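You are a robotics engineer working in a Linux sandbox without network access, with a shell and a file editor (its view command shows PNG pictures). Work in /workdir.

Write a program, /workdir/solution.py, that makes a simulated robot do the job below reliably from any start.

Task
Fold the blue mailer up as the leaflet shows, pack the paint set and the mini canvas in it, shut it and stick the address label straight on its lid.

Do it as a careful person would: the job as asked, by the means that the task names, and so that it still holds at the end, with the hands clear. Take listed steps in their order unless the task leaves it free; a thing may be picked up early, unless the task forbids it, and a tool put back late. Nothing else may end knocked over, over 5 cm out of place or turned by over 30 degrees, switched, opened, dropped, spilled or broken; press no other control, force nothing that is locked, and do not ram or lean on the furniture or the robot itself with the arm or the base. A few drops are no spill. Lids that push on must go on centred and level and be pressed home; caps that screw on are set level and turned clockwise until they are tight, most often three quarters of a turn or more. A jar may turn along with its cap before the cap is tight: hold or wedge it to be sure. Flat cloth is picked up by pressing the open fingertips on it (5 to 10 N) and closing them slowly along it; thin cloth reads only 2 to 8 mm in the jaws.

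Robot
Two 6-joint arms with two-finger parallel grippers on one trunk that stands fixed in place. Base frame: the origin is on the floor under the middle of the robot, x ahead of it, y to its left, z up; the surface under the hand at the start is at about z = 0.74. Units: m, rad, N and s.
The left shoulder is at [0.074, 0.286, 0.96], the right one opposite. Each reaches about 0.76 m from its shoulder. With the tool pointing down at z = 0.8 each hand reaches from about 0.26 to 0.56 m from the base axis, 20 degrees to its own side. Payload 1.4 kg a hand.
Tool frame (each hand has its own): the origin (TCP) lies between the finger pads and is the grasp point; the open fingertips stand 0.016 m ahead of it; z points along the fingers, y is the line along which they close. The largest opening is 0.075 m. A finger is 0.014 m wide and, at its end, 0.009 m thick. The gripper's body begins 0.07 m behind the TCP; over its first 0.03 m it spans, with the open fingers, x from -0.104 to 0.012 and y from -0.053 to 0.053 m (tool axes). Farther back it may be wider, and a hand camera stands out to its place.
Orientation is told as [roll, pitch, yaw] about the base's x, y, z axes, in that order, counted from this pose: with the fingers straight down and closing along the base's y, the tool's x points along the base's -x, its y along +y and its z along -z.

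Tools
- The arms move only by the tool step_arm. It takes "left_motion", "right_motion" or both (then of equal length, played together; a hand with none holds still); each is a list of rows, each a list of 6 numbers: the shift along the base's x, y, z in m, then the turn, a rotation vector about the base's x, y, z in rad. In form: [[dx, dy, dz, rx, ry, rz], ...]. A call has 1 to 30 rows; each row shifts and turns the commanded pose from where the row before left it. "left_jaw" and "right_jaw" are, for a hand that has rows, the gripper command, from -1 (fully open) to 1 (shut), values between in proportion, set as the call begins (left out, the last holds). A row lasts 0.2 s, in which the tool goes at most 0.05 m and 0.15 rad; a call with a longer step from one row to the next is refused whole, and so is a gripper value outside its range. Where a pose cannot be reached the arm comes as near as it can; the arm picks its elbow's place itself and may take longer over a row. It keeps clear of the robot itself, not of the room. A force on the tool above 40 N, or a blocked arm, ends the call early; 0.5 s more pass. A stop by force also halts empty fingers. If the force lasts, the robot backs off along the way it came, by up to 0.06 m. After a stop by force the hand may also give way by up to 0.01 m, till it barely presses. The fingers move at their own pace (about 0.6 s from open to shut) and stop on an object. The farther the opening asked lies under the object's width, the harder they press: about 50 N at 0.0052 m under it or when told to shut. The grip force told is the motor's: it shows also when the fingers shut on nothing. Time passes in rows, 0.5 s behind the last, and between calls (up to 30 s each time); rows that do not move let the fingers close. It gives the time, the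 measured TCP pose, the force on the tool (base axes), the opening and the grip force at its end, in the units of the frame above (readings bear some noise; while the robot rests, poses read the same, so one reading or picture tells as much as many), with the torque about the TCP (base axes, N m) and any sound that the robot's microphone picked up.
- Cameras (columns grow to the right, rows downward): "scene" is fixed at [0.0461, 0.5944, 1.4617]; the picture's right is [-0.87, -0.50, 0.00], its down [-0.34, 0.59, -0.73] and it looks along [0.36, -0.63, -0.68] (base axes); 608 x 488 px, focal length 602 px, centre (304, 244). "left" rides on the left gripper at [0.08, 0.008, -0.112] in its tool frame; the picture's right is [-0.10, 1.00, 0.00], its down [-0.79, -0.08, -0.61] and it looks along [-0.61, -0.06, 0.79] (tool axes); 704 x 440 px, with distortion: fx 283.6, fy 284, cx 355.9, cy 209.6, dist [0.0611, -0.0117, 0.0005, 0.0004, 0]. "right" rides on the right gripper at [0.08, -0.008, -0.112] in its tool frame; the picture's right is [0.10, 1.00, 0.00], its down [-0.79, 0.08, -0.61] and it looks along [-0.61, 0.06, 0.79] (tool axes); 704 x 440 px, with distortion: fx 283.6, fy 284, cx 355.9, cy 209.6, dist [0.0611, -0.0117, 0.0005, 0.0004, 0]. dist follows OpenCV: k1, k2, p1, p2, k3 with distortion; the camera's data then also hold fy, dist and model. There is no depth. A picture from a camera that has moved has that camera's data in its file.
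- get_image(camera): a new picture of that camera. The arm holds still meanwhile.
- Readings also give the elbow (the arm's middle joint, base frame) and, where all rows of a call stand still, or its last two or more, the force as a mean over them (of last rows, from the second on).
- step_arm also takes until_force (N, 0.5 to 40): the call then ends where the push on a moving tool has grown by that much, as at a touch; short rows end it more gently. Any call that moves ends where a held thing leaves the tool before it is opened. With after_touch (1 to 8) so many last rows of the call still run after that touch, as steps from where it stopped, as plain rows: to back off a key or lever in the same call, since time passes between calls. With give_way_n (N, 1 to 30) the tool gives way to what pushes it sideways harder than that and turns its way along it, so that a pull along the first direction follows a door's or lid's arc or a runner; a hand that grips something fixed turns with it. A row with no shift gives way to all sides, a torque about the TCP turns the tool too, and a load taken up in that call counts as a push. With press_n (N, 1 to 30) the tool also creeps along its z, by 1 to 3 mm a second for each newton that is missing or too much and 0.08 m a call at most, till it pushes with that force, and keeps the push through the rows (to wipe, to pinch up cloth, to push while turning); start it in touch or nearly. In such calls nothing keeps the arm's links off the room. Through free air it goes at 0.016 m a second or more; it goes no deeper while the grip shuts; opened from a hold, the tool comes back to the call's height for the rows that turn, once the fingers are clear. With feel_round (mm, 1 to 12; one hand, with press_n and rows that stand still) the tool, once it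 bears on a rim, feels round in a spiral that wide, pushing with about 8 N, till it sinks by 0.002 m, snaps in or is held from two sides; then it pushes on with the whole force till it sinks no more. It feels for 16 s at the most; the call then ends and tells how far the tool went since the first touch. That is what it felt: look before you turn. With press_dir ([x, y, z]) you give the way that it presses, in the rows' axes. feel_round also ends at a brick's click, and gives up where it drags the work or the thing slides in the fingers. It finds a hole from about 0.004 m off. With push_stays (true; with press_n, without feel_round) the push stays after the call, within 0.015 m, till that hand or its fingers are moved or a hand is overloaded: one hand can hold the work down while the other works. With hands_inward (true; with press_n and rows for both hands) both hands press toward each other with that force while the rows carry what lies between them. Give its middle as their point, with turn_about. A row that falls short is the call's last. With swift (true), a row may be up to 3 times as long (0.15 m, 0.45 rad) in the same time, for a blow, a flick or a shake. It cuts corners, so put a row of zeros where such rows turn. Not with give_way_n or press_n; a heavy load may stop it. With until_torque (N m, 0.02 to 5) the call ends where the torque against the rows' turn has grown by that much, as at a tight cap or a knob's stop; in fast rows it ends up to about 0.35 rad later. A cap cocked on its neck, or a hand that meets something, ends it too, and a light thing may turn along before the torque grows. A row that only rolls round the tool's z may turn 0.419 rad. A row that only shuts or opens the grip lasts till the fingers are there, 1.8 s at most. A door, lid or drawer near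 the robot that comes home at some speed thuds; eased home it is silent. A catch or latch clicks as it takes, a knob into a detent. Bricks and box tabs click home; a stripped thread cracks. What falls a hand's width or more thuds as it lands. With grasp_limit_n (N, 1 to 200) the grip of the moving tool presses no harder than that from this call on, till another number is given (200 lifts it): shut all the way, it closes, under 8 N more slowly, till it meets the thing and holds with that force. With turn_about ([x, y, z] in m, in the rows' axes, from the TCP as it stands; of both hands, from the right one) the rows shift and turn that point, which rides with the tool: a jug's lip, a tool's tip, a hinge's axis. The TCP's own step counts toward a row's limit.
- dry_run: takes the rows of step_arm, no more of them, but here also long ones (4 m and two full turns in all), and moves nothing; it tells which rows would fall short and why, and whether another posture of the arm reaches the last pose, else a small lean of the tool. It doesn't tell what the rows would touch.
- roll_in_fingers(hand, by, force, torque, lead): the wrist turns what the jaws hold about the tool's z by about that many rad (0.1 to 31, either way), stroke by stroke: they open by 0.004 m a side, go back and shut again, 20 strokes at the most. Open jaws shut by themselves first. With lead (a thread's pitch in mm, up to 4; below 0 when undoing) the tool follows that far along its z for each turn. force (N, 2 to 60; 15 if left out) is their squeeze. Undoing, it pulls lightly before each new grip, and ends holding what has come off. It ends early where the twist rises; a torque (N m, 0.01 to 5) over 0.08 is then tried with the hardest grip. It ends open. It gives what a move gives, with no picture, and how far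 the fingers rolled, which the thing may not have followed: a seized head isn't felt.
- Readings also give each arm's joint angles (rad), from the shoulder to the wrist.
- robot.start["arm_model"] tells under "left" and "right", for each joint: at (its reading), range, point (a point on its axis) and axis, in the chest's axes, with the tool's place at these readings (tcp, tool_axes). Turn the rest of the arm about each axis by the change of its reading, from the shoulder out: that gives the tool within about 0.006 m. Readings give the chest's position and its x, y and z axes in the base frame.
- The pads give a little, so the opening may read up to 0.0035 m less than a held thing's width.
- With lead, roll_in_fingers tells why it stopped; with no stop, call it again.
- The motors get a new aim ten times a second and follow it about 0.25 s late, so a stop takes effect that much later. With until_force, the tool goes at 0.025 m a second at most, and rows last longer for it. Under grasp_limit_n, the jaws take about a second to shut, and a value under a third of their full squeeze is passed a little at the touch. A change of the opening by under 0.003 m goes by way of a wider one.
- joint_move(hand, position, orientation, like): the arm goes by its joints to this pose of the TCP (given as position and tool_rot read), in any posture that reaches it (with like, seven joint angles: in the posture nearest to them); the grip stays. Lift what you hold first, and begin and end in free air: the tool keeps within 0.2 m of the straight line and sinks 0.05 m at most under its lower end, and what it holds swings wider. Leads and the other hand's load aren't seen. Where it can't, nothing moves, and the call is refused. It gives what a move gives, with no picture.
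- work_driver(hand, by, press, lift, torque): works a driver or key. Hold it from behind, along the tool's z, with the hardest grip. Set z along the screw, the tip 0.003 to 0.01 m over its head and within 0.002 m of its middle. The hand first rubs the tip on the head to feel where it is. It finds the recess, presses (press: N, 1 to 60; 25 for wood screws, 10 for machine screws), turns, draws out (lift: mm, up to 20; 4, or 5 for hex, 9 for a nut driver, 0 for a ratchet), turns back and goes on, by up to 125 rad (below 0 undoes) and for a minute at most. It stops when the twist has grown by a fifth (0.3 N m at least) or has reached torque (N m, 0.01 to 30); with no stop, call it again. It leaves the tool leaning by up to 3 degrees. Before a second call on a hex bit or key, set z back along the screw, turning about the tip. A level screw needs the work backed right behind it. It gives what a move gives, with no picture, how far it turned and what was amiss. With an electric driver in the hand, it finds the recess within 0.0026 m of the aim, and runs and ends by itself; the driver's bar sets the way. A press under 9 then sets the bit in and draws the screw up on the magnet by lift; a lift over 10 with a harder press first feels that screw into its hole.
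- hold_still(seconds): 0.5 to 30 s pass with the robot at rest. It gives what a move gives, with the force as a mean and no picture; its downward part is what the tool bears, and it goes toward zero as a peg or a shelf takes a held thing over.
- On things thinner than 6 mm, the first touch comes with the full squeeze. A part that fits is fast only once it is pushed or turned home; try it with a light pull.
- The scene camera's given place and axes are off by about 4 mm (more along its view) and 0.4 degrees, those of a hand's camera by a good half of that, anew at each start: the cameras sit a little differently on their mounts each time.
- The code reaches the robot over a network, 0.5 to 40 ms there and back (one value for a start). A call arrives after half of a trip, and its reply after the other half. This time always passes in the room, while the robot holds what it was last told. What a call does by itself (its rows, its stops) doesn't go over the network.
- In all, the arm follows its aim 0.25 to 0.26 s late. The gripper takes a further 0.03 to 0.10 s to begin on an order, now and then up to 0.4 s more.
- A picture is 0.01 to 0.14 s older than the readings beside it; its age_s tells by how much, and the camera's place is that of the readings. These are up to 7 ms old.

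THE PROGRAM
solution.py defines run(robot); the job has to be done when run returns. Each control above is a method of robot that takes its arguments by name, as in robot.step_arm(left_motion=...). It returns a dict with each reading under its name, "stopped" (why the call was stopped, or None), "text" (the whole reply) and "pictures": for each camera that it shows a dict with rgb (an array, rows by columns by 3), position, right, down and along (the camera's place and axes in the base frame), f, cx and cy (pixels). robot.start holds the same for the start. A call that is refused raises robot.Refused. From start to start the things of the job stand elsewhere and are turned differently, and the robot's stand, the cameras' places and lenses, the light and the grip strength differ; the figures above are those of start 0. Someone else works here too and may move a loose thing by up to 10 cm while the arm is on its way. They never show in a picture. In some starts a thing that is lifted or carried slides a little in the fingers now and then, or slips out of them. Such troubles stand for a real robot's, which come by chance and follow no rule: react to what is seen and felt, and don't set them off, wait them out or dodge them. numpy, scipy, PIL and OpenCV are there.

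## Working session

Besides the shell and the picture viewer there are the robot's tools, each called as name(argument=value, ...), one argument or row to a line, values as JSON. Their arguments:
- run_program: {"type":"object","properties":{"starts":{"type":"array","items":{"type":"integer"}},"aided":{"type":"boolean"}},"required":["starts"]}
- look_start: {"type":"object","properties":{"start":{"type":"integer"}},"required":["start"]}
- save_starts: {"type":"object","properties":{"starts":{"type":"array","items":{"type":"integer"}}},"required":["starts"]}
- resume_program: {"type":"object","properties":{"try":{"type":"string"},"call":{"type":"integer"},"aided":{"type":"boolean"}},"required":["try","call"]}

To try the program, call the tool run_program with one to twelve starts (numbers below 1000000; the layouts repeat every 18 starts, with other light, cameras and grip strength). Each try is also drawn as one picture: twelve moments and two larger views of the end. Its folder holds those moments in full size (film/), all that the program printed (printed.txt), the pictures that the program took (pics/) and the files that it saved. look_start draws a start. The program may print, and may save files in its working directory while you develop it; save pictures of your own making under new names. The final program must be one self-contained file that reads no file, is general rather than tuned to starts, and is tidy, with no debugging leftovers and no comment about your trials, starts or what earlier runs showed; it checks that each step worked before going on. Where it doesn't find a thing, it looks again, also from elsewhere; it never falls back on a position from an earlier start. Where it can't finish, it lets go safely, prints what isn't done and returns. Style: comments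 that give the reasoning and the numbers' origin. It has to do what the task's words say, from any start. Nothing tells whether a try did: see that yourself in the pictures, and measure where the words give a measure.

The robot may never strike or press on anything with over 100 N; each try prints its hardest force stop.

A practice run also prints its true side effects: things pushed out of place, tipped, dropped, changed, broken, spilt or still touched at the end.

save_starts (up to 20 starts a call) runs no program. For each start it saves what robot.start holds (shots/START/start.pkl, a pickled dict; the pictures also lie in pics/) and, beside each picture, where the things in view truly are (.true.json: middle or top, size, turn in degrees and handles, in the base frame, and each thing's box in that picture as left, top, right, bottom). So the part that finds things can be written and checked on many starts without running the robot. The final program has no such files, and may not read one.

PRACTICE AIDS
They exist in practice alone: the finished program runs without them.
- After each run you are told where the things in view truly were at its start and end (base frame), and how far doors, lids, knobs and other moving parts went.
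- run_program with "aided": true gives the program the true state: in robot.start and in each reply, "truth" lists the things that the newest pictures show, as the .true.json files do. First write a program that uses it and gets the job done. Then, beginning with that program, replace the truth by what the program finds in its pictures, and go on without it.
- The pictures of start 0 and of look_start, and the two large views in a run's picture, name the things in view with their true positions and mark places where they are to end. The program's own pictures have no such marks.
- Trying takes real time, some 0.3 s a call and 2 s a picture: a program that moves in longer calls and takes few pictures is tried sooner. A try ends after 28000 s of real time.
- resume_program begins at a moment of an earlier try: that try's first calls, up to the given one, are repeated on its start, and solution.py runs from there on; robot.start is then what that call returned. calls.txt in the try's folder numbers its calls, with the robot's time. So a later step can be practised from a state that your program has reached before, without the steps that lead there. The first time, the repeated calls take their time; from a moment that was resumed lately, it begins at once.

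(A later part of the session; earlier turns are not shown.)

```bash
cd /workdir; cat src/arm.py src/mailer.py
```

```text
class Trouble(Exception):
    """A step that didn't work."""


class Arm:
    """One arm: its readings, its command, and the calibration that turns readings into true poses."""
    # Calibration: joint offsets, sag per N m of weight, shift and tilt of the shoulder, camera mount.
    SPREAD = np.r_[np.radians([2, 2, 2, 3, 2, 2]), np.radians([0.001, 0.06, 0.1, 0.25, 0.25, 0.5]),
                   0.015, 0.008, 0.008, np.radians([0.3, 0.7]), [0.002] * 3, np.radians([0.25] * 3)]
    USUAL = np.r_[np.zeros(6), np.radians([0, 0.02, 0.03, 0.45, 0.4, 0.5]), np.zeros(11)]
    STIFFNESS = np.array([150, 250, 120, 20, 10, 12.0])   # N m a radian, from pressing on the table

    def __init__(self, start, hand):
        self.hand = hand
        self.side = 1 if hand == "left" else -1
        self.kin = Kinematics(start, hand)
        self.fix = self.USUAL.copy()
        self.command = read_pose(start, hand)
        self.read(start)
        self.mount = inv(self.reading) @ Camera(start["pictures"][hand]).T
        self.aim = self.now()
        self.usual_weight = self.weight(self.kin.posture(pose([0.38, 0.1 * self.side, 0.78], DOWN)))[1]

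    def read(self, reply):
        self.reading = read_pose(reply, self.hand)
        self.q = np.array(reply[self.hand + "_joint angles"])[Kinematics.JOINTS]
        self.opening = reply[self.hand + "_opening"]
        self.squeeze = reply[self.hand + "_gripper_force"]
        self.force = np.array(reply.get(self.hand + "_mean force", reply[self.hand + "_ft_force"]))

    def weight(self, q):
        """The tool's pose by the readings and the torque of the arm's own weight at each joint."""
        T, p, a = self.kin.forward(q)
        # Rough masses: their scale is absorbed by the fitted sag.
        masses = np.array([0, 1.4, 1.0, 0.45, 0.4, 0.7])
        centres = np.array([p[0], (p[1] + p[2]) / 2, (p[2] + p[3]) / 2, p[4], p[5], apply(T, [-0.04, 0, -0.09])])
        beyond = np.cumsum(masses[::-1])[::-1]
        moment = np.cumsum((masses[:, None] * centres)[::-1], 0)[::-1] - beyond[:, None] * p
        return T, 9.81 * (moment[:, 0] * a[:, 1] - moment[:, 1] * a[:, 0])

    def correction(self, q, fix=None, weight=None):
        """The true tool pose is this times the pose that is read at q."""
        fix = self.fix if fix is None else fix
        T, torque = self.weight(q) if weight is None else weight
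        bent = self.kin.forward(q + fix[:6] + fix[6:12] * torque)[0]
        shoulder = self.kin.points[0]
        tilt = rot([fix[15], fix[16], 0])
        return pose(shoulder - tilt @ shoulder + fix[12:15], tilt) @ bent @ inv(T)

    def lens(self, fix=None):
        fix = self.fix if fix is None else fix
        return self.mount @ pose(fix[17:20], rot(fix[20:23]))

    def now(self):
        return self.correction(self.q) @ self.reading

    def solve(self, target):
        """The command and the joint angles that give a true pose."""
        command, q = target, self.q
        for _ in range(3):
            command = inv(self.correction(q)) @ target
            found = self.kin.posture(command)
            q = q if np.isnan(found).any() else found
        return command, found

    def loaded(self, T, force, at=None, torque=0):
        """Where to aim so that the hand stands at T while it pushes at a point (its tips) and twists so hard."""
        q = self.solve(T)[1]
        if np.isnan(q).any():
            return T
        free, J = self.kin.jacobian(q)
        wrench = np.r_[force, cross((tip_of(T) if at is None else at) - T[:3, 3], force) + torque]
        bent = self.kin.forward(q + J.T @ wrench / self.STIFFNESS)[0]
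        return pose(T[:3, 3] + bent[:3, 3] - free[:3, 3], bent[:3, :3] @ free[:3, :3].T @ T[:3, :3])

    def reach(self, T):
        """How far true poses are from the joints' ends, at 0.1 m for a radian; the sag is taken as in a usual pose."""
        offset = self.fix[:6] + self.fix[6:12] * self.usual_weight
        return 0.1 * self.kin.margin(self.kin.posture(pose(-self.fix[12:15]) @ T) - offset)

    def room(self, T, hand=SHUT_HAND):
        return np.minimum(self.reach(T), gap_to_box(self.kin.shape(T, hand), *PLATE))


class Rig:
    """Both arms, moved along lists of true poses."""

    def __init__(self, robot):
        self.robot = robot
        self.arms = {h: Arm(robot.start, h) for h in HANDS}
        self.left, self.right = self.arms["left"], self.arms["right"]
        self.reply, self.clicks = robot.start, 0

    def take(self, reply):
        self.reply = reply
        self.clicks += "click" in reply["text"]
        for arm in self.arms.values():
            arm.read(reply)
        return reply

    def play(self, paths, jaws=None, **options):
        """Each path is a list of true poses, one a row. Returns whether the rows ended at a touch that was asked for."""
        count = max(len(p) for p in paths.values())
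        paths = {arm: list(path) + [path[-1]] * (count - len(path)) for arm, path in paths.items()}
        commands = {arm: [] for arm in paths}
        for arm, path in paths.items():
            for target in path:
                command, found = arm.solve(target)
                if arm.kin.margin(found) < -0.02:
                    raise Trouble(f"the {arm.hand} hand can't reach {np.round(target[:3, 3], 3)}")
                commands[arm].append(command)
        first = 0
        while first < count:
            last = min(first + 24, count)
            ahead = {arm: commands[arm][first:last] for arm in paths}
            # After a stop the first step may be a long one.
            lead = math.ceil(max(rows_between(arm.command, ahead[arm][0], 1) for arm in paths) / 1.05)
            arguments = {arm.hand + "_jaw": jaw(w) for arm, w in (jaws or {}).items()}
            for arm in paths:
                poses = [between(arm.command, ahead[arm][0], k / lead) for k in range(lead)] or [arm.command]
                poses += ahead[arm]
                arguments[arm.hand + "_motion"] = [
                    np.r_[B[:3, 3] - A[:3, 3], rotvec(B[:3, :3] @ A[:3, :3].T)].tolist() for A, B in zip(poses, poses[1:])]
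            try:
                reply = self.take(self.robot.step_arm(**arguments, **options))
            except self.robot.Refused as refusal:
                raise Trouble(str(refusal)) from None
            for arm in paths:
                arm.command, arm.aim = commands[arm][last - 1], paths[arm][last - 1]
            stop = reply["stopped"]
            if stop:
                # A stop drops the commands of both hands to somewhere near their poses.
                for arm in self.arms.values():
                    self.anchor(arm)
                if "left the tool" in stop:
                    last = first + max(0, int(re.search(r"row (\d+)", stop)[1]) - max(lead, 1))
                elif "until_force" in options:
                    return True
                else:
                    raise Trouble(stop)
            elif "out of reach" in reply["text"]:
                for arm in paths:
                    self.anchor(arm)
                raise Trouble(next(line for line in reply["text"].splitlines() if "out of reach" in line))
            first = last
        return False

    def move(self, goals, speed=0.2, jaws=None, **options):
        """Straight through each hand's list of poses; both hands keep in step."""
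        goals = {a: g if isinstance(g, list) else [g] for a, g in goals.items()}
        paths = {arm: [] for arm in goals}
        last = {arm: arm.aim for arm in goals}
        for k in range(max(len(g) for g in goals.values())):
            ends = {arm: g[min(k, len(g) - 1)] for arm, g in goals.items()}
            count = max(1, math.ceil(max(rows_between(last[arm], ends[arm], speed) for arm in goals)))
            for arm in goals:
                paths[arm] += [between(last[arm], ends[arm], (i + 1) / count) for i in range(count)]
            last = ends
        return self.play(paths, jaws, **options)

    def swing(self, goals, jaws=None):
        """Through free air by the joints, which keeps the wrists inside their ranges."""
        paths = {}
        for arm, target in goals.items():
            start, end = arm.kin.posture(arm.aim), arm.kin.posture(target)
            if arm.kin.margin(end) < 0:
                raise Trouble(f"the {arm.hand} hand can't reach {np.round(target[:3, 3], 3)}")
            start = arm.q if np.isnan(start).any() else start
            fine = [arm.kin.forward(q)[0] for q in np.linspace(start, end, 9)]
            offset = arm.aim @ inv(fine[0])
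            fine = [between(offset @ T, T, k / 8) for k, T in enumerate(fine)]
            # The joints' own way may sag between its ends.
            low = [apply(T, OPEN_HAND[:, :3])[:, 2].min() for T in fine]
            fine = [shifted(T, max(0, min(low[0], low[-1]) - z) * EZ) for T, z in zip(fine, low)]
            count = math.ceil(8 * max(rows_between(A, B, 0.25) for A, B in zip(fine, fine[1:])) + 0.01)
            paths[arm] = [between(fine[min(int(s), 7)], fine[min(int(s), 7) + 1], s - min(int(s), 7))
                          for s in np.linspace(0, 8, count + 1)[1:]]
        return self.play(paths, jaws)

    def grip(self, widths, **options):
        return self.play({arm: [arm.aim] * 3 for arm in widths}, widths, **options)

    def wait(self, seconds):
        self.take(self.robot.hold_still(seconds=seconds))

    def anchor(self, arm):
        """Makes the command known again by sending the arm to where it is."""
        arm.command, arm.aim = arm.reading, arm.now()
        angles = Rotation.from_matrix(arm.command[:3, :3] @ DOWN).as_euler("xyz")
        with contextlib.suppress(self.robot.Refused):
            self.take(self.robot.joint_move(hand=arm.hand, position=arm.command[:3, 3].tolist(),
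                                            orientation=angles.tolist(), like=np.insert(arm.q, 2, 0).tolist()))

    def look(self, name):
        """A picture with the calibrated pose of its camera."""
        camera = Camera(self.robot.get_image(camera=name)["pictures"][name])
        if name in self.arms:
            arm = self.arms[name]
            camera.arm, camera.q, camera.reading = arm, arm.q, arm.reading
            camera.T = arm.now() @ arm.lens()
        return camera


def jaw(width):
    return float(np.clip(1 - 2 * width / 0.075, -1, 1))


def rows_between(A, B, speed):
    """Rows from A to B; a row lasts 0.2 s and may hold 0.05 m and 0.15 rad."""
    shift = np.linalg.norm(B[:3, 3] - A[:3, 3])
    turn = np.linalg.norm(rotvec(B[:3, :3] @ A[:3, :3].T))
    return max(shift / min(0.2 * speed, 0.045), turn / min(0.135, 2 * speed))


def box_corners(u0, u1, v0, v1):
    return [(u0, v0), (u1, v0), (u1, v1), (u0, v1)]


def make_panels():
    """name: (parent, a point on the crease, the way from the crease into the panel, outline), on the flat blank (m).

    The sizes were measured on pictures of the blank. A name's second part is the side: 1 right, -1 left.
    """
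    tuck = [(73.6, 203), (73.7, 235), (71, 243), (66.3, 249.3), (59.6, 253.5), (52, 255.3)]
    front = [(85, -49), (85, -108.2), (10, -108.2), (7, -101)]
    table = {"floor": (None, (0, 0), (0, 1), box_corners(-88.4, 88.4, -49, 49)),
             "front": ("floor", (0, -49), (0, -1), [(-u, v) for u, v in front] + [(0, -98)] + front[::-1]),
             "back": ("floor", (0, 49), (0, 1), box_corners(-85, 85, 49, 108.2)),
             "lid": ("back", (0, 108.2), (0, 1), box_corners(-78.5, 78.5, 108.2, 203)),
             "tuck": ("lid", (0, 203), (0, 1), tuck + [(-u, v) for u, v in tuck[::-1]])}
    ear = [(85, 52), (128, 52), (131, 55), (131, 89.8), (105.6, 104.4), (85, 105.6)]
    wing = [(77, 109.5), (90, 113.2), (103, 121.2), (116, 134.3), (128, 150), (128, 177.4), (77, 196)]
    for s in (1, -1):
        sides = {"front ear": ("front", 85, [(u, -v) for u, v in ear[::-1]]),
                 "back ear": ("back", 85, ear),
                 "wing": ("lid", 77, wing),
                 "outer": ("floor", 88.4, box_corners(88.4, 147.3, -50.3, 50.3)),
                 "top": (("outer", s), 147.3, box_corners(147.3, 154.1, -46, 46)),
                 "inner": (("top", s), 154.1, [(154.1, -46), (212, -43), (212, 43), (154.1, 46)])}
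        for name, (parent, crease, outline) in sides.items():
            table[name, s] = (parent, (s * crease, 0), (s, 0), [(s * u, v) for u, v in outline[::s]])
    return {name: (parent, np.array([*at, 500 * CARD]) / 1000, np.array([*way, 0.0]), np.array(outline) / 1000)
            for name, (parent, at, way, outline) in table.items()}


def hull_sides(outline):
    corners = outline[ConvexHull(outline).vertices]
    along = np.roll(corners, -1, 0) - corners
    normals = np.c_[along[:, 1], -along[:, 0]] / np.linalg.norm(along, axis=1)[:, None]
    return normals, dot(normals, corners)


def along_outline(outline, step):
    points = [np.linspace(a, b, int(np.linalg.norm(b - a) / step) + 1, endpoint=False)
              for a, b in zip(outline, np.roll(outline, -1, 0))]
    return np.pad(np.vstack(points), ((0, 0), (0, 1)), constant_values=CARD / 2)


PANELS = make_panels()
SIDES = {name: hull_sides(panel[3]) for name, panel in PANELS.items()}
EDGES = {name: along_outline(panel[3], 0.025) for name, panel in PANELS.items()}


class Mailer:
    """Where the floor lies and how far each crease is folded (degrees; 0 flat, 90 as in the shut box)."""

    def __init__(self, T, angles=None):
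        self.T = T
        self.angles = {name: 0.0 for name in PANELS} | (angles or {})
        self.frames = {"floor": T}

    def folded(self, angles):
        return Mailer(self.T, self.angles | angles)

    def moved(self, T):
        return Mailer(T, self.angles)

    def frame(self, name):
        """The pose that takes a panel's points from the flat blank to where they are now."""
        if name not in self.frames:
            parent, at, way, _ = PANELS[name]
            self.frames[name] = self.frame(parent) @ turn_about(at, cross(way, EZ), math.radians(self.angles[name]))
        return self.frames[name]

    def slope(self, name):
        """A panel's angle with those of the parallel creases before it."""
        parent, _, way, _ = PANELS[name]
        return self.angles[name] + (self.slope(parent) if parent != "floor" and way @ PANELS[parent][2] > 0 else 0)

    def at(self, name, u, v, w=1.5):
        """A point given in mm on the flat blank; w is 0 on the outer face and 3 on the inner."""
        return apply(self.frame(name), np.array([u, v, w]) / 1000)

    def way(self, name, u, v, w):
        return self.frame(name)[:3, :3] @ unit([u, v, w])

    def crease(self, name, along=0):
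        """A frame on a panel's crease, fixed to its parent: x outward, y along the crease, z to the inner face."""
        parent, at, way, outline = PANELS[name]
        side = cross(EZ, way)
        return self.frame(parent) @ pose(at + along / 1000 * np.abs(side), np.c_[way, side, EZ])

    def gap(self, balls, skip=()):
        """The distance between some balls and the panels; a little short off their corners."""
        gaps = []
        for name in PANELS:
            if name not in skip:
                p = apply(inv(self.frame(name)), balls[..., :3])
                normals, offsets = SIDES[name]
                beside = np.maximum((p[..., :2] @ normals.T - offsets).max(-1), 0)
                gaps.append((np.hypot(beside, p[..., 2] - CARD / 2) - CARD / 2 - balls[..., 3]).min(-1))
        return np.min(gaps, 0)

    def rims(self):
        """Points along the edges of all panels, as balls."""
        points = np.vstack([apply(self.frame(name), EDGES[name]) for name in PANELS])
        return np.c_[points, np.zeros(len(points))]

    def touching(self, name, u, v, axes, face=-1, level=False):
        """The tool pose with the shut fingers at (u, v) and just on a panel's outer (-1) or inner (1) face."""
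        F = self.frame(name)
        T = with_tip(self.at(name, u, v, 1.5 + 1.5 * face), axes)
        p = apply(inv(F) @ T, FINGER_EDGES)
        outline = PANELS[name][3]
        over = ((p[:, :2] >= outline.min(0)) & (p[:, :2] <= outline.max(0))).all(1)
        depth = (CARD / 2 - face * (p[over, 2] - CARD / 2)).max()
        away = F[:3, 2] * [1, 1, not level]
        return shifted(T, face * depth * away / (away @ away))

    def grasping(self, name, u, v, flip, tilt=0):
        """The tool pose with the jaws across a panel, coming over its free edge, tilted in the panel's plane."""
        F = self.frame(name)[:3, :3]
        return tool(self.at(name, u, v), -F @ rot(math.radians(tilt) * EZ) @ PANELS[name][2], flip * F[:, 2])

    def leaning(self, toward, lean, facing):
        """Tool axes: the fingers' flat side faces one way, then the wrist leans toward another (degrees from u)."""
        axis = rot(math.radians(toward) * EZ) @ EY
        return self.T[:3, :3] @ rot(math.radians(lean) * axis) @ rot(math.radians(facing - 180) * EZ) @ DOWN


def crease_moment(length, angle, most=0):
    """What a crease pushes back with (N m) at this angle, when it has been folded that far or to most before."""
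    # Measured: the card keeps 0.565 of every degree beyond 13, and springs with 3 N m a radian and metre.
    return 3.0 * length * math.radians(angle - 0.565 * max(0, max(angle, most) - 13))
```

```bash
cd /workdir; cat src/plan.py src/bench.py
```

```text
class Room:
    """The table and how far each point above it is from the things that stand there."""
    CELL = 0.007
    CORNER = np.array([0.0, -0.77, TABLE])
    SHAPE, LEVELS = (130, 220), 80

    def __init__(self, heights, table):
        self.heights, self.table = heights, table
        points = self.cells()[:, :, None] + (np.arange(self.LEVELS) * self.CELL)[:, None] * EZ
        plate = box_distance(points, *PLATE)
        # What else each kind of thing must keep off: a hand that works alone has the other arm parked beside it.
        # The shelf's size includes the margin that the robot keeps with its hands, which the card doesn't need.
        self.robot = {"card": plate + 0.012, "hand": plate} | {
            hand: np.minimum(plate, box_distance(points, pose([0.19, -side * 0.41, 1.17]), [0.18, 0.085, 0.21]))
            for hand, side in zip(HANDS, (1, -1))}
        self.set_things([])

    @classmethod
    def cells(cls):
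        return np.dstack([*(np.indices(cls.SHAPE) * cls.CELL + cls.CORNER[:2, None, None]), np.full(cls.SHAPE, TABLE)])

    def set_things(self, boxes):
        """Adds loose things, each a pose and its half sizes, to what stands fixed."""
        heights = self.heights.copy()
        for T, half in boxes:
            under = (np.abs(apply(inv(T), self.cells()))[..., :2] < half[:2]).all(-1)
            heights[under] = np.maximum(heights[under], T[2, 3] + half[2] - TABLE)
        free = (np.arange(self.LEVELS) + 0.5) * self.CELL > heights[..., None]
        field = (ndimage.distance_transform_edt(free) - 0.5) * self.CELL
        self.fields = {kind: np.minimum(field, near).astype(np.float32).ravel() for kind, near in self.robot.items()}

    def index(self, points, axis):
        cell = ((points[..., axis] - self.CORNER[axis]) / self.CELL + 0.5).astype(np.int32)
        return np.clip(cell, 0, (*self.SHAPE, self.LEVELS)[axis] - 1)

    def gap(self, balls, kind="hand"):
        flat = (self.index(balls, 0) * self.SHAPE[1] + self.index(balls, 1)) * self.LEVELS + self.index(balls, 2)
        return (self.fields[kind][flat] - balls[..., 3]).min(-1)

    def bears(self, points):
        return self.table[self.index(points, 0), self.index(points, 1)].all(-1)


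# A clearance of GOOD covers what the arms' calibration and their sag leave open; under TIGHT nothing is tried.
GOOD, TIGHT = 0.014, 0.005


class Way:
    """One hand's part in a step: key poses in the mailer's frame, the first of them in free air."""
    presses = False   # on the card, so that the table must be under its last pose

    def __init__(self, poses, shape, cost=0.0, **how):
        self.poses, self.shape, self.cost = np.array(poses), shape, cost
        self.__dict__.update(how)

    def clearance(self, arm, stations, room, alone):
        T = stations[:, None] @ self.poses
        gap = np.where(room.bears(T[:, -1:, :3, 3]) | (not self.presses), 1.0, -1.0)
        for k in range(len(self.poses)):
            ok = gap > TIGHT
            gap[ok] = np.minimum(gap[ok], arm.reach(T[ok, k]))
        for k in range(len(self.poses)):
            ok = gap > TIGHT
            balls = arm.kin.shape(T[ok, k], self.shape[OUTERMOST])
            gap[ok] = np.minimum(gap[ok], room.gap(balls, arm.hand if alone else "hand"))
        return gap


class Step:
    """Something to be done to the mailer. It offers ways for the working hand and for one that holds."""
    name = ""
    support = [(0, 0)]   # places on the blank (mm) that need the table under them

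    def ways(self, m):
        raise NotImplementedError

    def holds(self, m):
        return None

    def states(self, m):
        return [m]


class Choice:
    """The best way of doing a step, for each of many places of the mailer (stations)."""

    def __init__(self, step, bench):
        self.step, self.m, self.room, self.arms = step, bench.mailer.moved(np.eye(4)), bench.room, bench.arms
        self.ways, self.holds = step.ways(self.m), step.holds(self.m)
        self.weigh(bench.mailer.T[None])

    def weigh(self, stations):
        step, m, room, self.stations = self.step, self.m, self.room, stations
        self.space = np.where(room.bears(placed(stations, np.pad(step.support, ((0, 0), (0, 2))) / 1000)), 1.0, -1.0)
        for state in step.states(m):
            # The card may come nearer to things than a hand may: where it lies is known better.
            self.space = np.minimum(self.space, mailer_gap(state, stations, room) + 0.008)
        self.work = self.values(self.ways, self.space > TIGHT, room, self.holds is None)
        self.value = self.work.max((0, 1))
        if self.holds is not None:
            self.hold = self.values(self.holds, self.value > TIGHT, room, False)
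            self.value = np.minimum(self.work.max(1), self.hold.max(1)[::-1]).max(0)

    def values(self, ways, wanted, room, alone):
        """Clearance less cost, by arm, way and station."""
        out = np.full((2, max(1, len(ways)), len(wanted)), -1.0)
        for (a, arm), (w, way) in itertools.product(enumerate(self.arms), enumerate(ways)):
            gap = np.minimum(way.clearance(arm, self.stations[wanted], room, alone), self.space[wanted])
            out[a, w, wanted] = np.minimum(gap, 2 * GOOD) - way.cost
        return out

    def best(self, k):
        """At one station: the value, the working arm and its way, the holding arm and its way."""
        best = (-1.0, None, None, None, None)
        S = self.stations[k]
        for flat in np.argsort(-self.work[..., k], None)[:12]:
            a, w = np.unravel_index(flat, self.work.shape[:2])
            value = self.work[a, w, k]
            if value <= max(best[0], TIGHT):
                break
            arm, way, other = self.arms[a], self.ways[w], self.arms[1 - a]
            if self.holds is None:
                return value, arm, way, None, None
            swept = cKDTree(arm.kin.shape(S @ way.poses, way.shape)[:, :-7, :3].reshape(-1, 3))
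            wrist = arm.kin.shape(S @ way.poses, way.shape)
            wrist = wrist[wrist[..., 3] > 0.01]
            for h in np.argsort(-self.hold[1 - a, :, k])[:40]:
                if self.hold[1 - a, h, k] <= max(best[0], TIGHT):
                    break
                balls = other.kin.shape(S @ self.holds[h].poses[-1], SHUT_HAND)
                apart = min((swept.query(balls[:, :3])[0] - balls[:, 3]).min() - 0.007, gap_between(wrist, balls))
                both = min(value, self.hold[1 - a, h, k], apart)
                if both > best[0]:
                    best = (both, arm, way, other, self.holds[h])
        return best


def mailer_gap(m, stations, room):
    """How far the mailer is from the things on the table, and from the robot, at each station."""
    gaps, rims = [], m.rims()
    for part in np.array_split(stations, len(stations) // 2000 + 1):
        gaps.append(room.gap(placed(part, rims), "card"))
    return np.concatenate(gaps)


def handles(m):
    """Grasps on standing flaps by which the mailer can be slid about."""
    spots = [("front", u, -84) for u in (-35, 35)] + [("tuck", 0, 232)]
    spots += [(("inner", s), s * 188, 0) for s in (1, -1)] + [(("wing", s), s * 104, 160) for s in (1, -1)]
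    spots = [(name, u, v) for name, u, v in spots if 55 < m.slope(name) < 110 and m.at(name, u, v)[2] < 0.075]
    ways = []
    for (name, u, v), flip, tilt in itertools.product(spots, (1, -1), (0, -20, 20) if len(spots) < 4 else (0,)):
        G = m.grasping(name, u, v, flip, tilt)
        poses = [shifted(G, -0.055 * G[:3, 2]), G]
        if m.gap(placed(np.array(poses), AJAR_HAND), [name]).min() > 0.005:
            ways.append(Way(poses, AJAR_HAND, abs(tilt) * 1e-4, name=name, spot=(u, v), flip=flip, tilt=tilt))
    return ways


class Routes:
    """The stations that the mailer can be slid to, with what it takes to get there."""
    STEP = (0.015, 0.015, math.radians(7.5))
    REGRASP = 25   # as costly as so many steps

    def __init__(self, bench):
        m, room = bench.mailer.moved(np.eye(4)), bench.room
        here = np.r_[bench.mailer.T[:2, 3], yaw_of(bench.mailer.T)]
        spans = [np.arange(min(0, round((low - at) / step)), max(0, round((high - at) / step)) + 1)
                 for at, step, low, high in zip(here, self.STEP, (0.2, -0.34), (0.54, 0.22))] + [np.arange(48)]
        index = np.stack(np.meshgrid(*spans, indexing="ij"), -1)
        places = here + index.reshape(-1, 3) * self.STEP
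        stations = np.array([on_table(0, 0, yaw) for yaw in places[:48, 2]])[index[..., 2].ravel()]
        stations[:, :2, 3] = places[:, :2]
        first = np.flatnonzero(~index.reshape(-1, 3).any(1))[0]
        gap = mailer_gap(m, stations, room)
        middle = placed(stations, np.array([[0, 0.02, 0, 0], [0, 0.06, 0, 0]]))
        free = (gap >= min(0.004, gap[first])) & room.bears(middle)
        free[first] = True
        number = np.where(free, np.cumsum(free) - 1, -1).reshape(index.shape[:3])
        self.stations, self.gap, self.first, n = stations[free], gap[free], number.ravel()[first], free.sum()
        self.grasps = [(arm, way) for arm in bench.rig.arms.values() for way in handles(m)]
        # One layer of the graph for the mailer let go, and one for each grasp.
        padded = np.pad(number, ((1, 1), (1, 1), (0, 0)), constant_values=-1)
        steps = [(np.roll(padded, d, (0, 1, 2))[1:-1, 1:-1][number >= 0], np.linalg.norm(d))
                 for d in itertools.product((-1, 0, 1), repeat=3) if d > (0, 0, 0)]
        near = np.clip(1 - self.gap / 0.015, 0, 2) * 6
        edges = [(np.zeros(0, int),) * 3]
        for layer, (arm, way) in enumerate(self.grasps, 1):
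            reach = way.clearance(arm, self.stations, room, True)
            ok = reach > 0.01
            a = np.flatnonzero(ok)
            edges.append((a, a + layer * n, self.REGRASP * (0.5 + 100 * way.cost) + 0 * a))
            for b, length in steps:
                a = np.flatnonzero(ok & (b >= 0) & ok[b])
                edges.append((a + layer * n, b[a] + layer * n, length * (1 + near[a] + near[b[a]])))
        a, b, cost = map(np.concatenate, zip(*edges))
        graph = sparse.csr_matrix((cost, (a, b)), shape=(n * (len(self.grasps) + 1),) * 2)
        cost, self.before = dijkstra(graph, False, self.first, True)
        self.cost = cost[:n]

    def first_stroke(self, goal):
        """The grasp and the stations of the first part of the way to a station, and whether that is all of it."""
        nodes, n = [goal], len(self.stations)
        while nodes[-1] != self.first:
            nodes.append(self.before[nodes[-1]])
        stroke = list(itertools.takewhile(lambda node: node >= n, nodes[-2::-1]))
        return self.grasps[stroke[0] // n - 1], self.stations[np.array(stroke) % n], len(stroke) == len(nodes) - 2


class Bench:
    """The robot with what it knows of the table and the mailer."""

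    def __init__(self, rig, room, mailer):
        self.rig, self.room, self.mailer = rig, room, mailer
        self.arms = list(rig.arms.values())

    def other(self, arm):
        return self.rig.right if arm is self.rig.left else self.rig.left

    def clear(self, arm, poses, shape):
        """The clearance of each pose from the room, the robot and the mailer."""
        balls = arm.kin.shape(np.array(poses), shape)
        other = self.other(arm)
        beside = other.kin.shape(other.aim, hand_shape(other.opening))
        return np.min([self.room.gap(balls), self.mailer.gap(balls), [gap_between(b, beside) for b in balls]], 0)

    def travel(self, arm, target, width=None):
        """To a pose through free air: by the joints, lifted and drawn back as far as it takes."""
        kin, shape = arm.kin, hand_shape(max(arm.opening, width or 0))
        command, end = arm.solve(target)
        if kin.margin(end) < 0:
            raise Trouble(f"the {arm.hand} hand can't reach {np.round(target[:3, 3], 3)}")
        start = kin.posture(arm.command)
        start = arm.q if np.isnan(start).any() else start
        share = np.linspace(0, 1, 21)
        joints = start + share[:, None] * (end - start)
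        direct = [kin.forward(q)[0] for q in joints]
        corrections = np.array([between(arm.aim @ inv(direct[0]), target @ inv(command), s) for s in share])
        bulge = np.minimum(1, 5 * np.minimum(share, 1 - share))
        best = (-np.inf, None)
        for up, back, out in DETOURS:
            bent = kin.posture(np.array([shifted(T, b * np.array([-back, arm.side * out, up]))
                                         for b, T in zip(bulge, direct)]))
            if np.isnan(bent).any():
                continue
            bent = np.clip(bent, np.minimum(joints, kin.range[:, 0] + 0.06), np.maximum(joints, kin.range[:, 1] - 0.06))
            path = np.array([kin.forward(q)[0] for q in bent])
            gaps = self.clear(arm, corrections @ path, shape)
            spare = (gaps - np.minimum(0.02, np.interp(share, [0, 0.2, 0.8, 1], [gaps[0], 0.02, 0.02, gaps[-1]]))).min()
            if spare > best[0] + 0.002 and bent[1:-1, 2].min() > 0.29:
                best = (spare, path)
            if best[0] > -0.002:
                break
        if best[0] < -0.018:
            raise Trouble(f"the {arm.hand} hand finds no free way")
        rows = [arm.correction(kin.posture(T)) @ T for T in thinned(best[1], 0.25)[:-1]]
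        self.rig.play({arm: rows + [target]}, None if width is None else {arm: width})

    def park(self, *arms):
        for arm in arms or self.arms:
            if np.linalg.norm(arm.aim - parked(arm)) > 0.01:
                self.travel(arm, parked(arm))

    def slide(self, arm, way, stations):
        """Takes the mailer by a standing flap and slides it through some stations."""
        rig, start = self.rig, stations[0]
        above, grasp = way.poses
        self.park(self.other(arm))
        self.travel(arm, start @ above, 0.03)
        rig.move({arm: start @ grasp}, speed=0.12)
        rig.grip({arm: 0}, grasp_limit_n=30)
        held = 0.001 < arm.opening < 0.006
        if held:
            rig.play({arm: thinned([shifted(S @ grasp, 0.002 * EZ) for S in stations] + [stations[-1] @ grasp], 0.12)})
            self.mailer = self.mailer.moved(stations[-1])
        rig.grip({arm: 0.03})
        rig.move({arm: self.mailer.T @ above}, speed=0.15)
        return held

    def arrange(self, steps):
        """Slides the mailer, if need be, to where one of some steps can be done; gives that step and its plan."""
        for attempt in range(8):
            choices = [Choice(step, self) for step in steps]
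            here, step = max(((c.best(0), c.step) for c in choices), key=lambda o: o[0][0])
            if here[0] > (GOOD if attempt == 0 else 0.009):
                return step, here[1:]
            routes = Routes(self)
            reached = np.flatnonzero(np.isfinite(routes.cost))
            # A sample of the stations will do; it is densest near by.
            odds = np.random.default_rng(attempt).random(len(reached)) * (routes.cost[reached] + 20)
            reached = reached[np.argsort(np.where(reached == routes.first, 0, odds))[:2500]]
            for choice in choices:
                choice.weigh(routes.stations[reached])
            # A station counts by the steps that it serves well, less the trouble of getting there.
            worth = lambda value: np.where(value > TIGHT, np.minimum(value / (1.5 * GOOD), 1) ** 2, 0)
            total = lambda worths: worths.max(0) + 0.25 * worths.sum(0)
            hope = total(np.array([worth(c.value) for c in choices])) - routes.cost[reached] / 300
            best = (-np.inf, None, None)
            for k in np.argsort(-hope)[:400]:
                if hope[k] < best[0] + 0.03:
                    break
                values = np.array([c.best(k)[0] for c in choices])
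                score = total(worth(values)) - routes.cost[reached[k]] / 300
                if values.max() > TIGHT and score > best[0]:
                    best = (score, reached[k], values)
            if best[1] is None:
                raise Trouble("there is no room to " + steps[0].name)
            if best[1] == routes.first:
                return step, here[1:]
            debug('station', routes.stations[best[1]][:2, 3], round(math.degrees(yaw_of(routes.stations[best[1]]))), best[2] * 1000, routes.cost[best[1]])
            (arm, way), stations, _ = routes.first_stroke(best[1])
            try:
                self.slide(arm, way, stations)
            except Trouble as trouble:
                debug('!!', trouble)
                self.withdraw(arm)
            self.look(arm)
        raise Trouble("the mailer can't be brought into place to " + steps[0].name)

    def do(self, steps):
        """Does some steps in the order that their places suggest, each until the mailer shows that it has worked."""
        tries = dict.fromkeys(steps, 0)
        while steps := [step for step in steps if not step.done(self.mailer, tries[step])]:
            step = max(steps, key=tries.get)
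            if tries[step] >= 4:
                raise Trouble("it didn't work to " + step.name)
            step, (arm, way, holder, hold) = self.arrange(steps)
            debug('--', step.name, arm.hand, {k: v for k, v in way.__dict__.items() if k not in ('poses', 'shape')}, hold and hold.key)
            tries[step] += 1
            try:
                if holder is None:
                    self.park(self.other(arm))
                step.run(self, arm, way, holder, hold)
            except Trouble as trouble:
                debug('!!', trouble)
                self.withdraw(arm, self.other(arm))
                self.look(arm)

    def withdraw(self, *arms):
        """Lets go and draws the hands back out the way their fingers point, as far as they can."""
        for arm in arms:
            if arm.aim[2, 3] < TABLE + 0.2:
                with contextlib.suppress(Trouble):
                    self.rig.move({arm: arm.now()}, speed=0.1)
                    if 0.001 < arm.opening < 0.03:
                        self.rig.grip({arm: 0.03})
                options = [shifted(arm.aim, length * unit(up * EZ - arm.aim[:3, 2]))
                           for length in (0.08, 0.05, 0.02) for up in (0, 1, 10)]
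                with contextlib.suppress(Trouble, StopIteration):
                    self.rig.move({arm: next(T for T in options if arm.room(T) > 0.002)}, speed=0.1)

    def press(self, arm, hold, force):
        """Holds the mailer down with shut fingertips."""
        above, T = self.mailer.T @ hold.poses
        other = self.other(arm)
        if min(gap_between(arm.kin.shape(P, SHUT_HAND), other.kin.shape(other.aim, OPEN_HAND)) for P in (above, T)) < 0.04:
            self.park(other)
        self.travel(arm, above, 0)
        self.rig.move({arm: shifted(T, -0.012 * T[:3, 2])}, speed=0.15)
        self.rig.move({arm: [shifted(T, -0.003 * EZ), arm.loaded(T, -force * EZ)]}, speed=0.06)
        arm.retreat = [T, above]

    def let_go(self, arm):
        self.rig.move({arm: arm.retreat}, speed=0.15)


# Ways round: how far up, back to the robot and out to the arm's own side; the shortest first.
DETOURS = sorted(itertools.product((0, 0.03, 0.06, 0.1, 0.15), (0, 0.04, 0.08, -0.04), (0, 0.06, 0.12)),
                 key=np.linalg.norm)


def thinned(poses, speed):
    """Rows at a steady speed along closely spaced poses."""
    length = np.cumsum([0] + [rows_between(A, B, speed) + 1e-6 for A, B in zip(poses, poses[1:])])
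    places = np.interp(np.linspace(0, length[-1], math.ceil(length[-1]) + 1)[1:], length, np.arange(len(poses)))
    return [between(poses[min(int(s), len(poses) - 2)], poses[min(int(s), len(poses) - 2) + 1],
                    s - min(int(s), len(poses) - 2)) for s in places]
```

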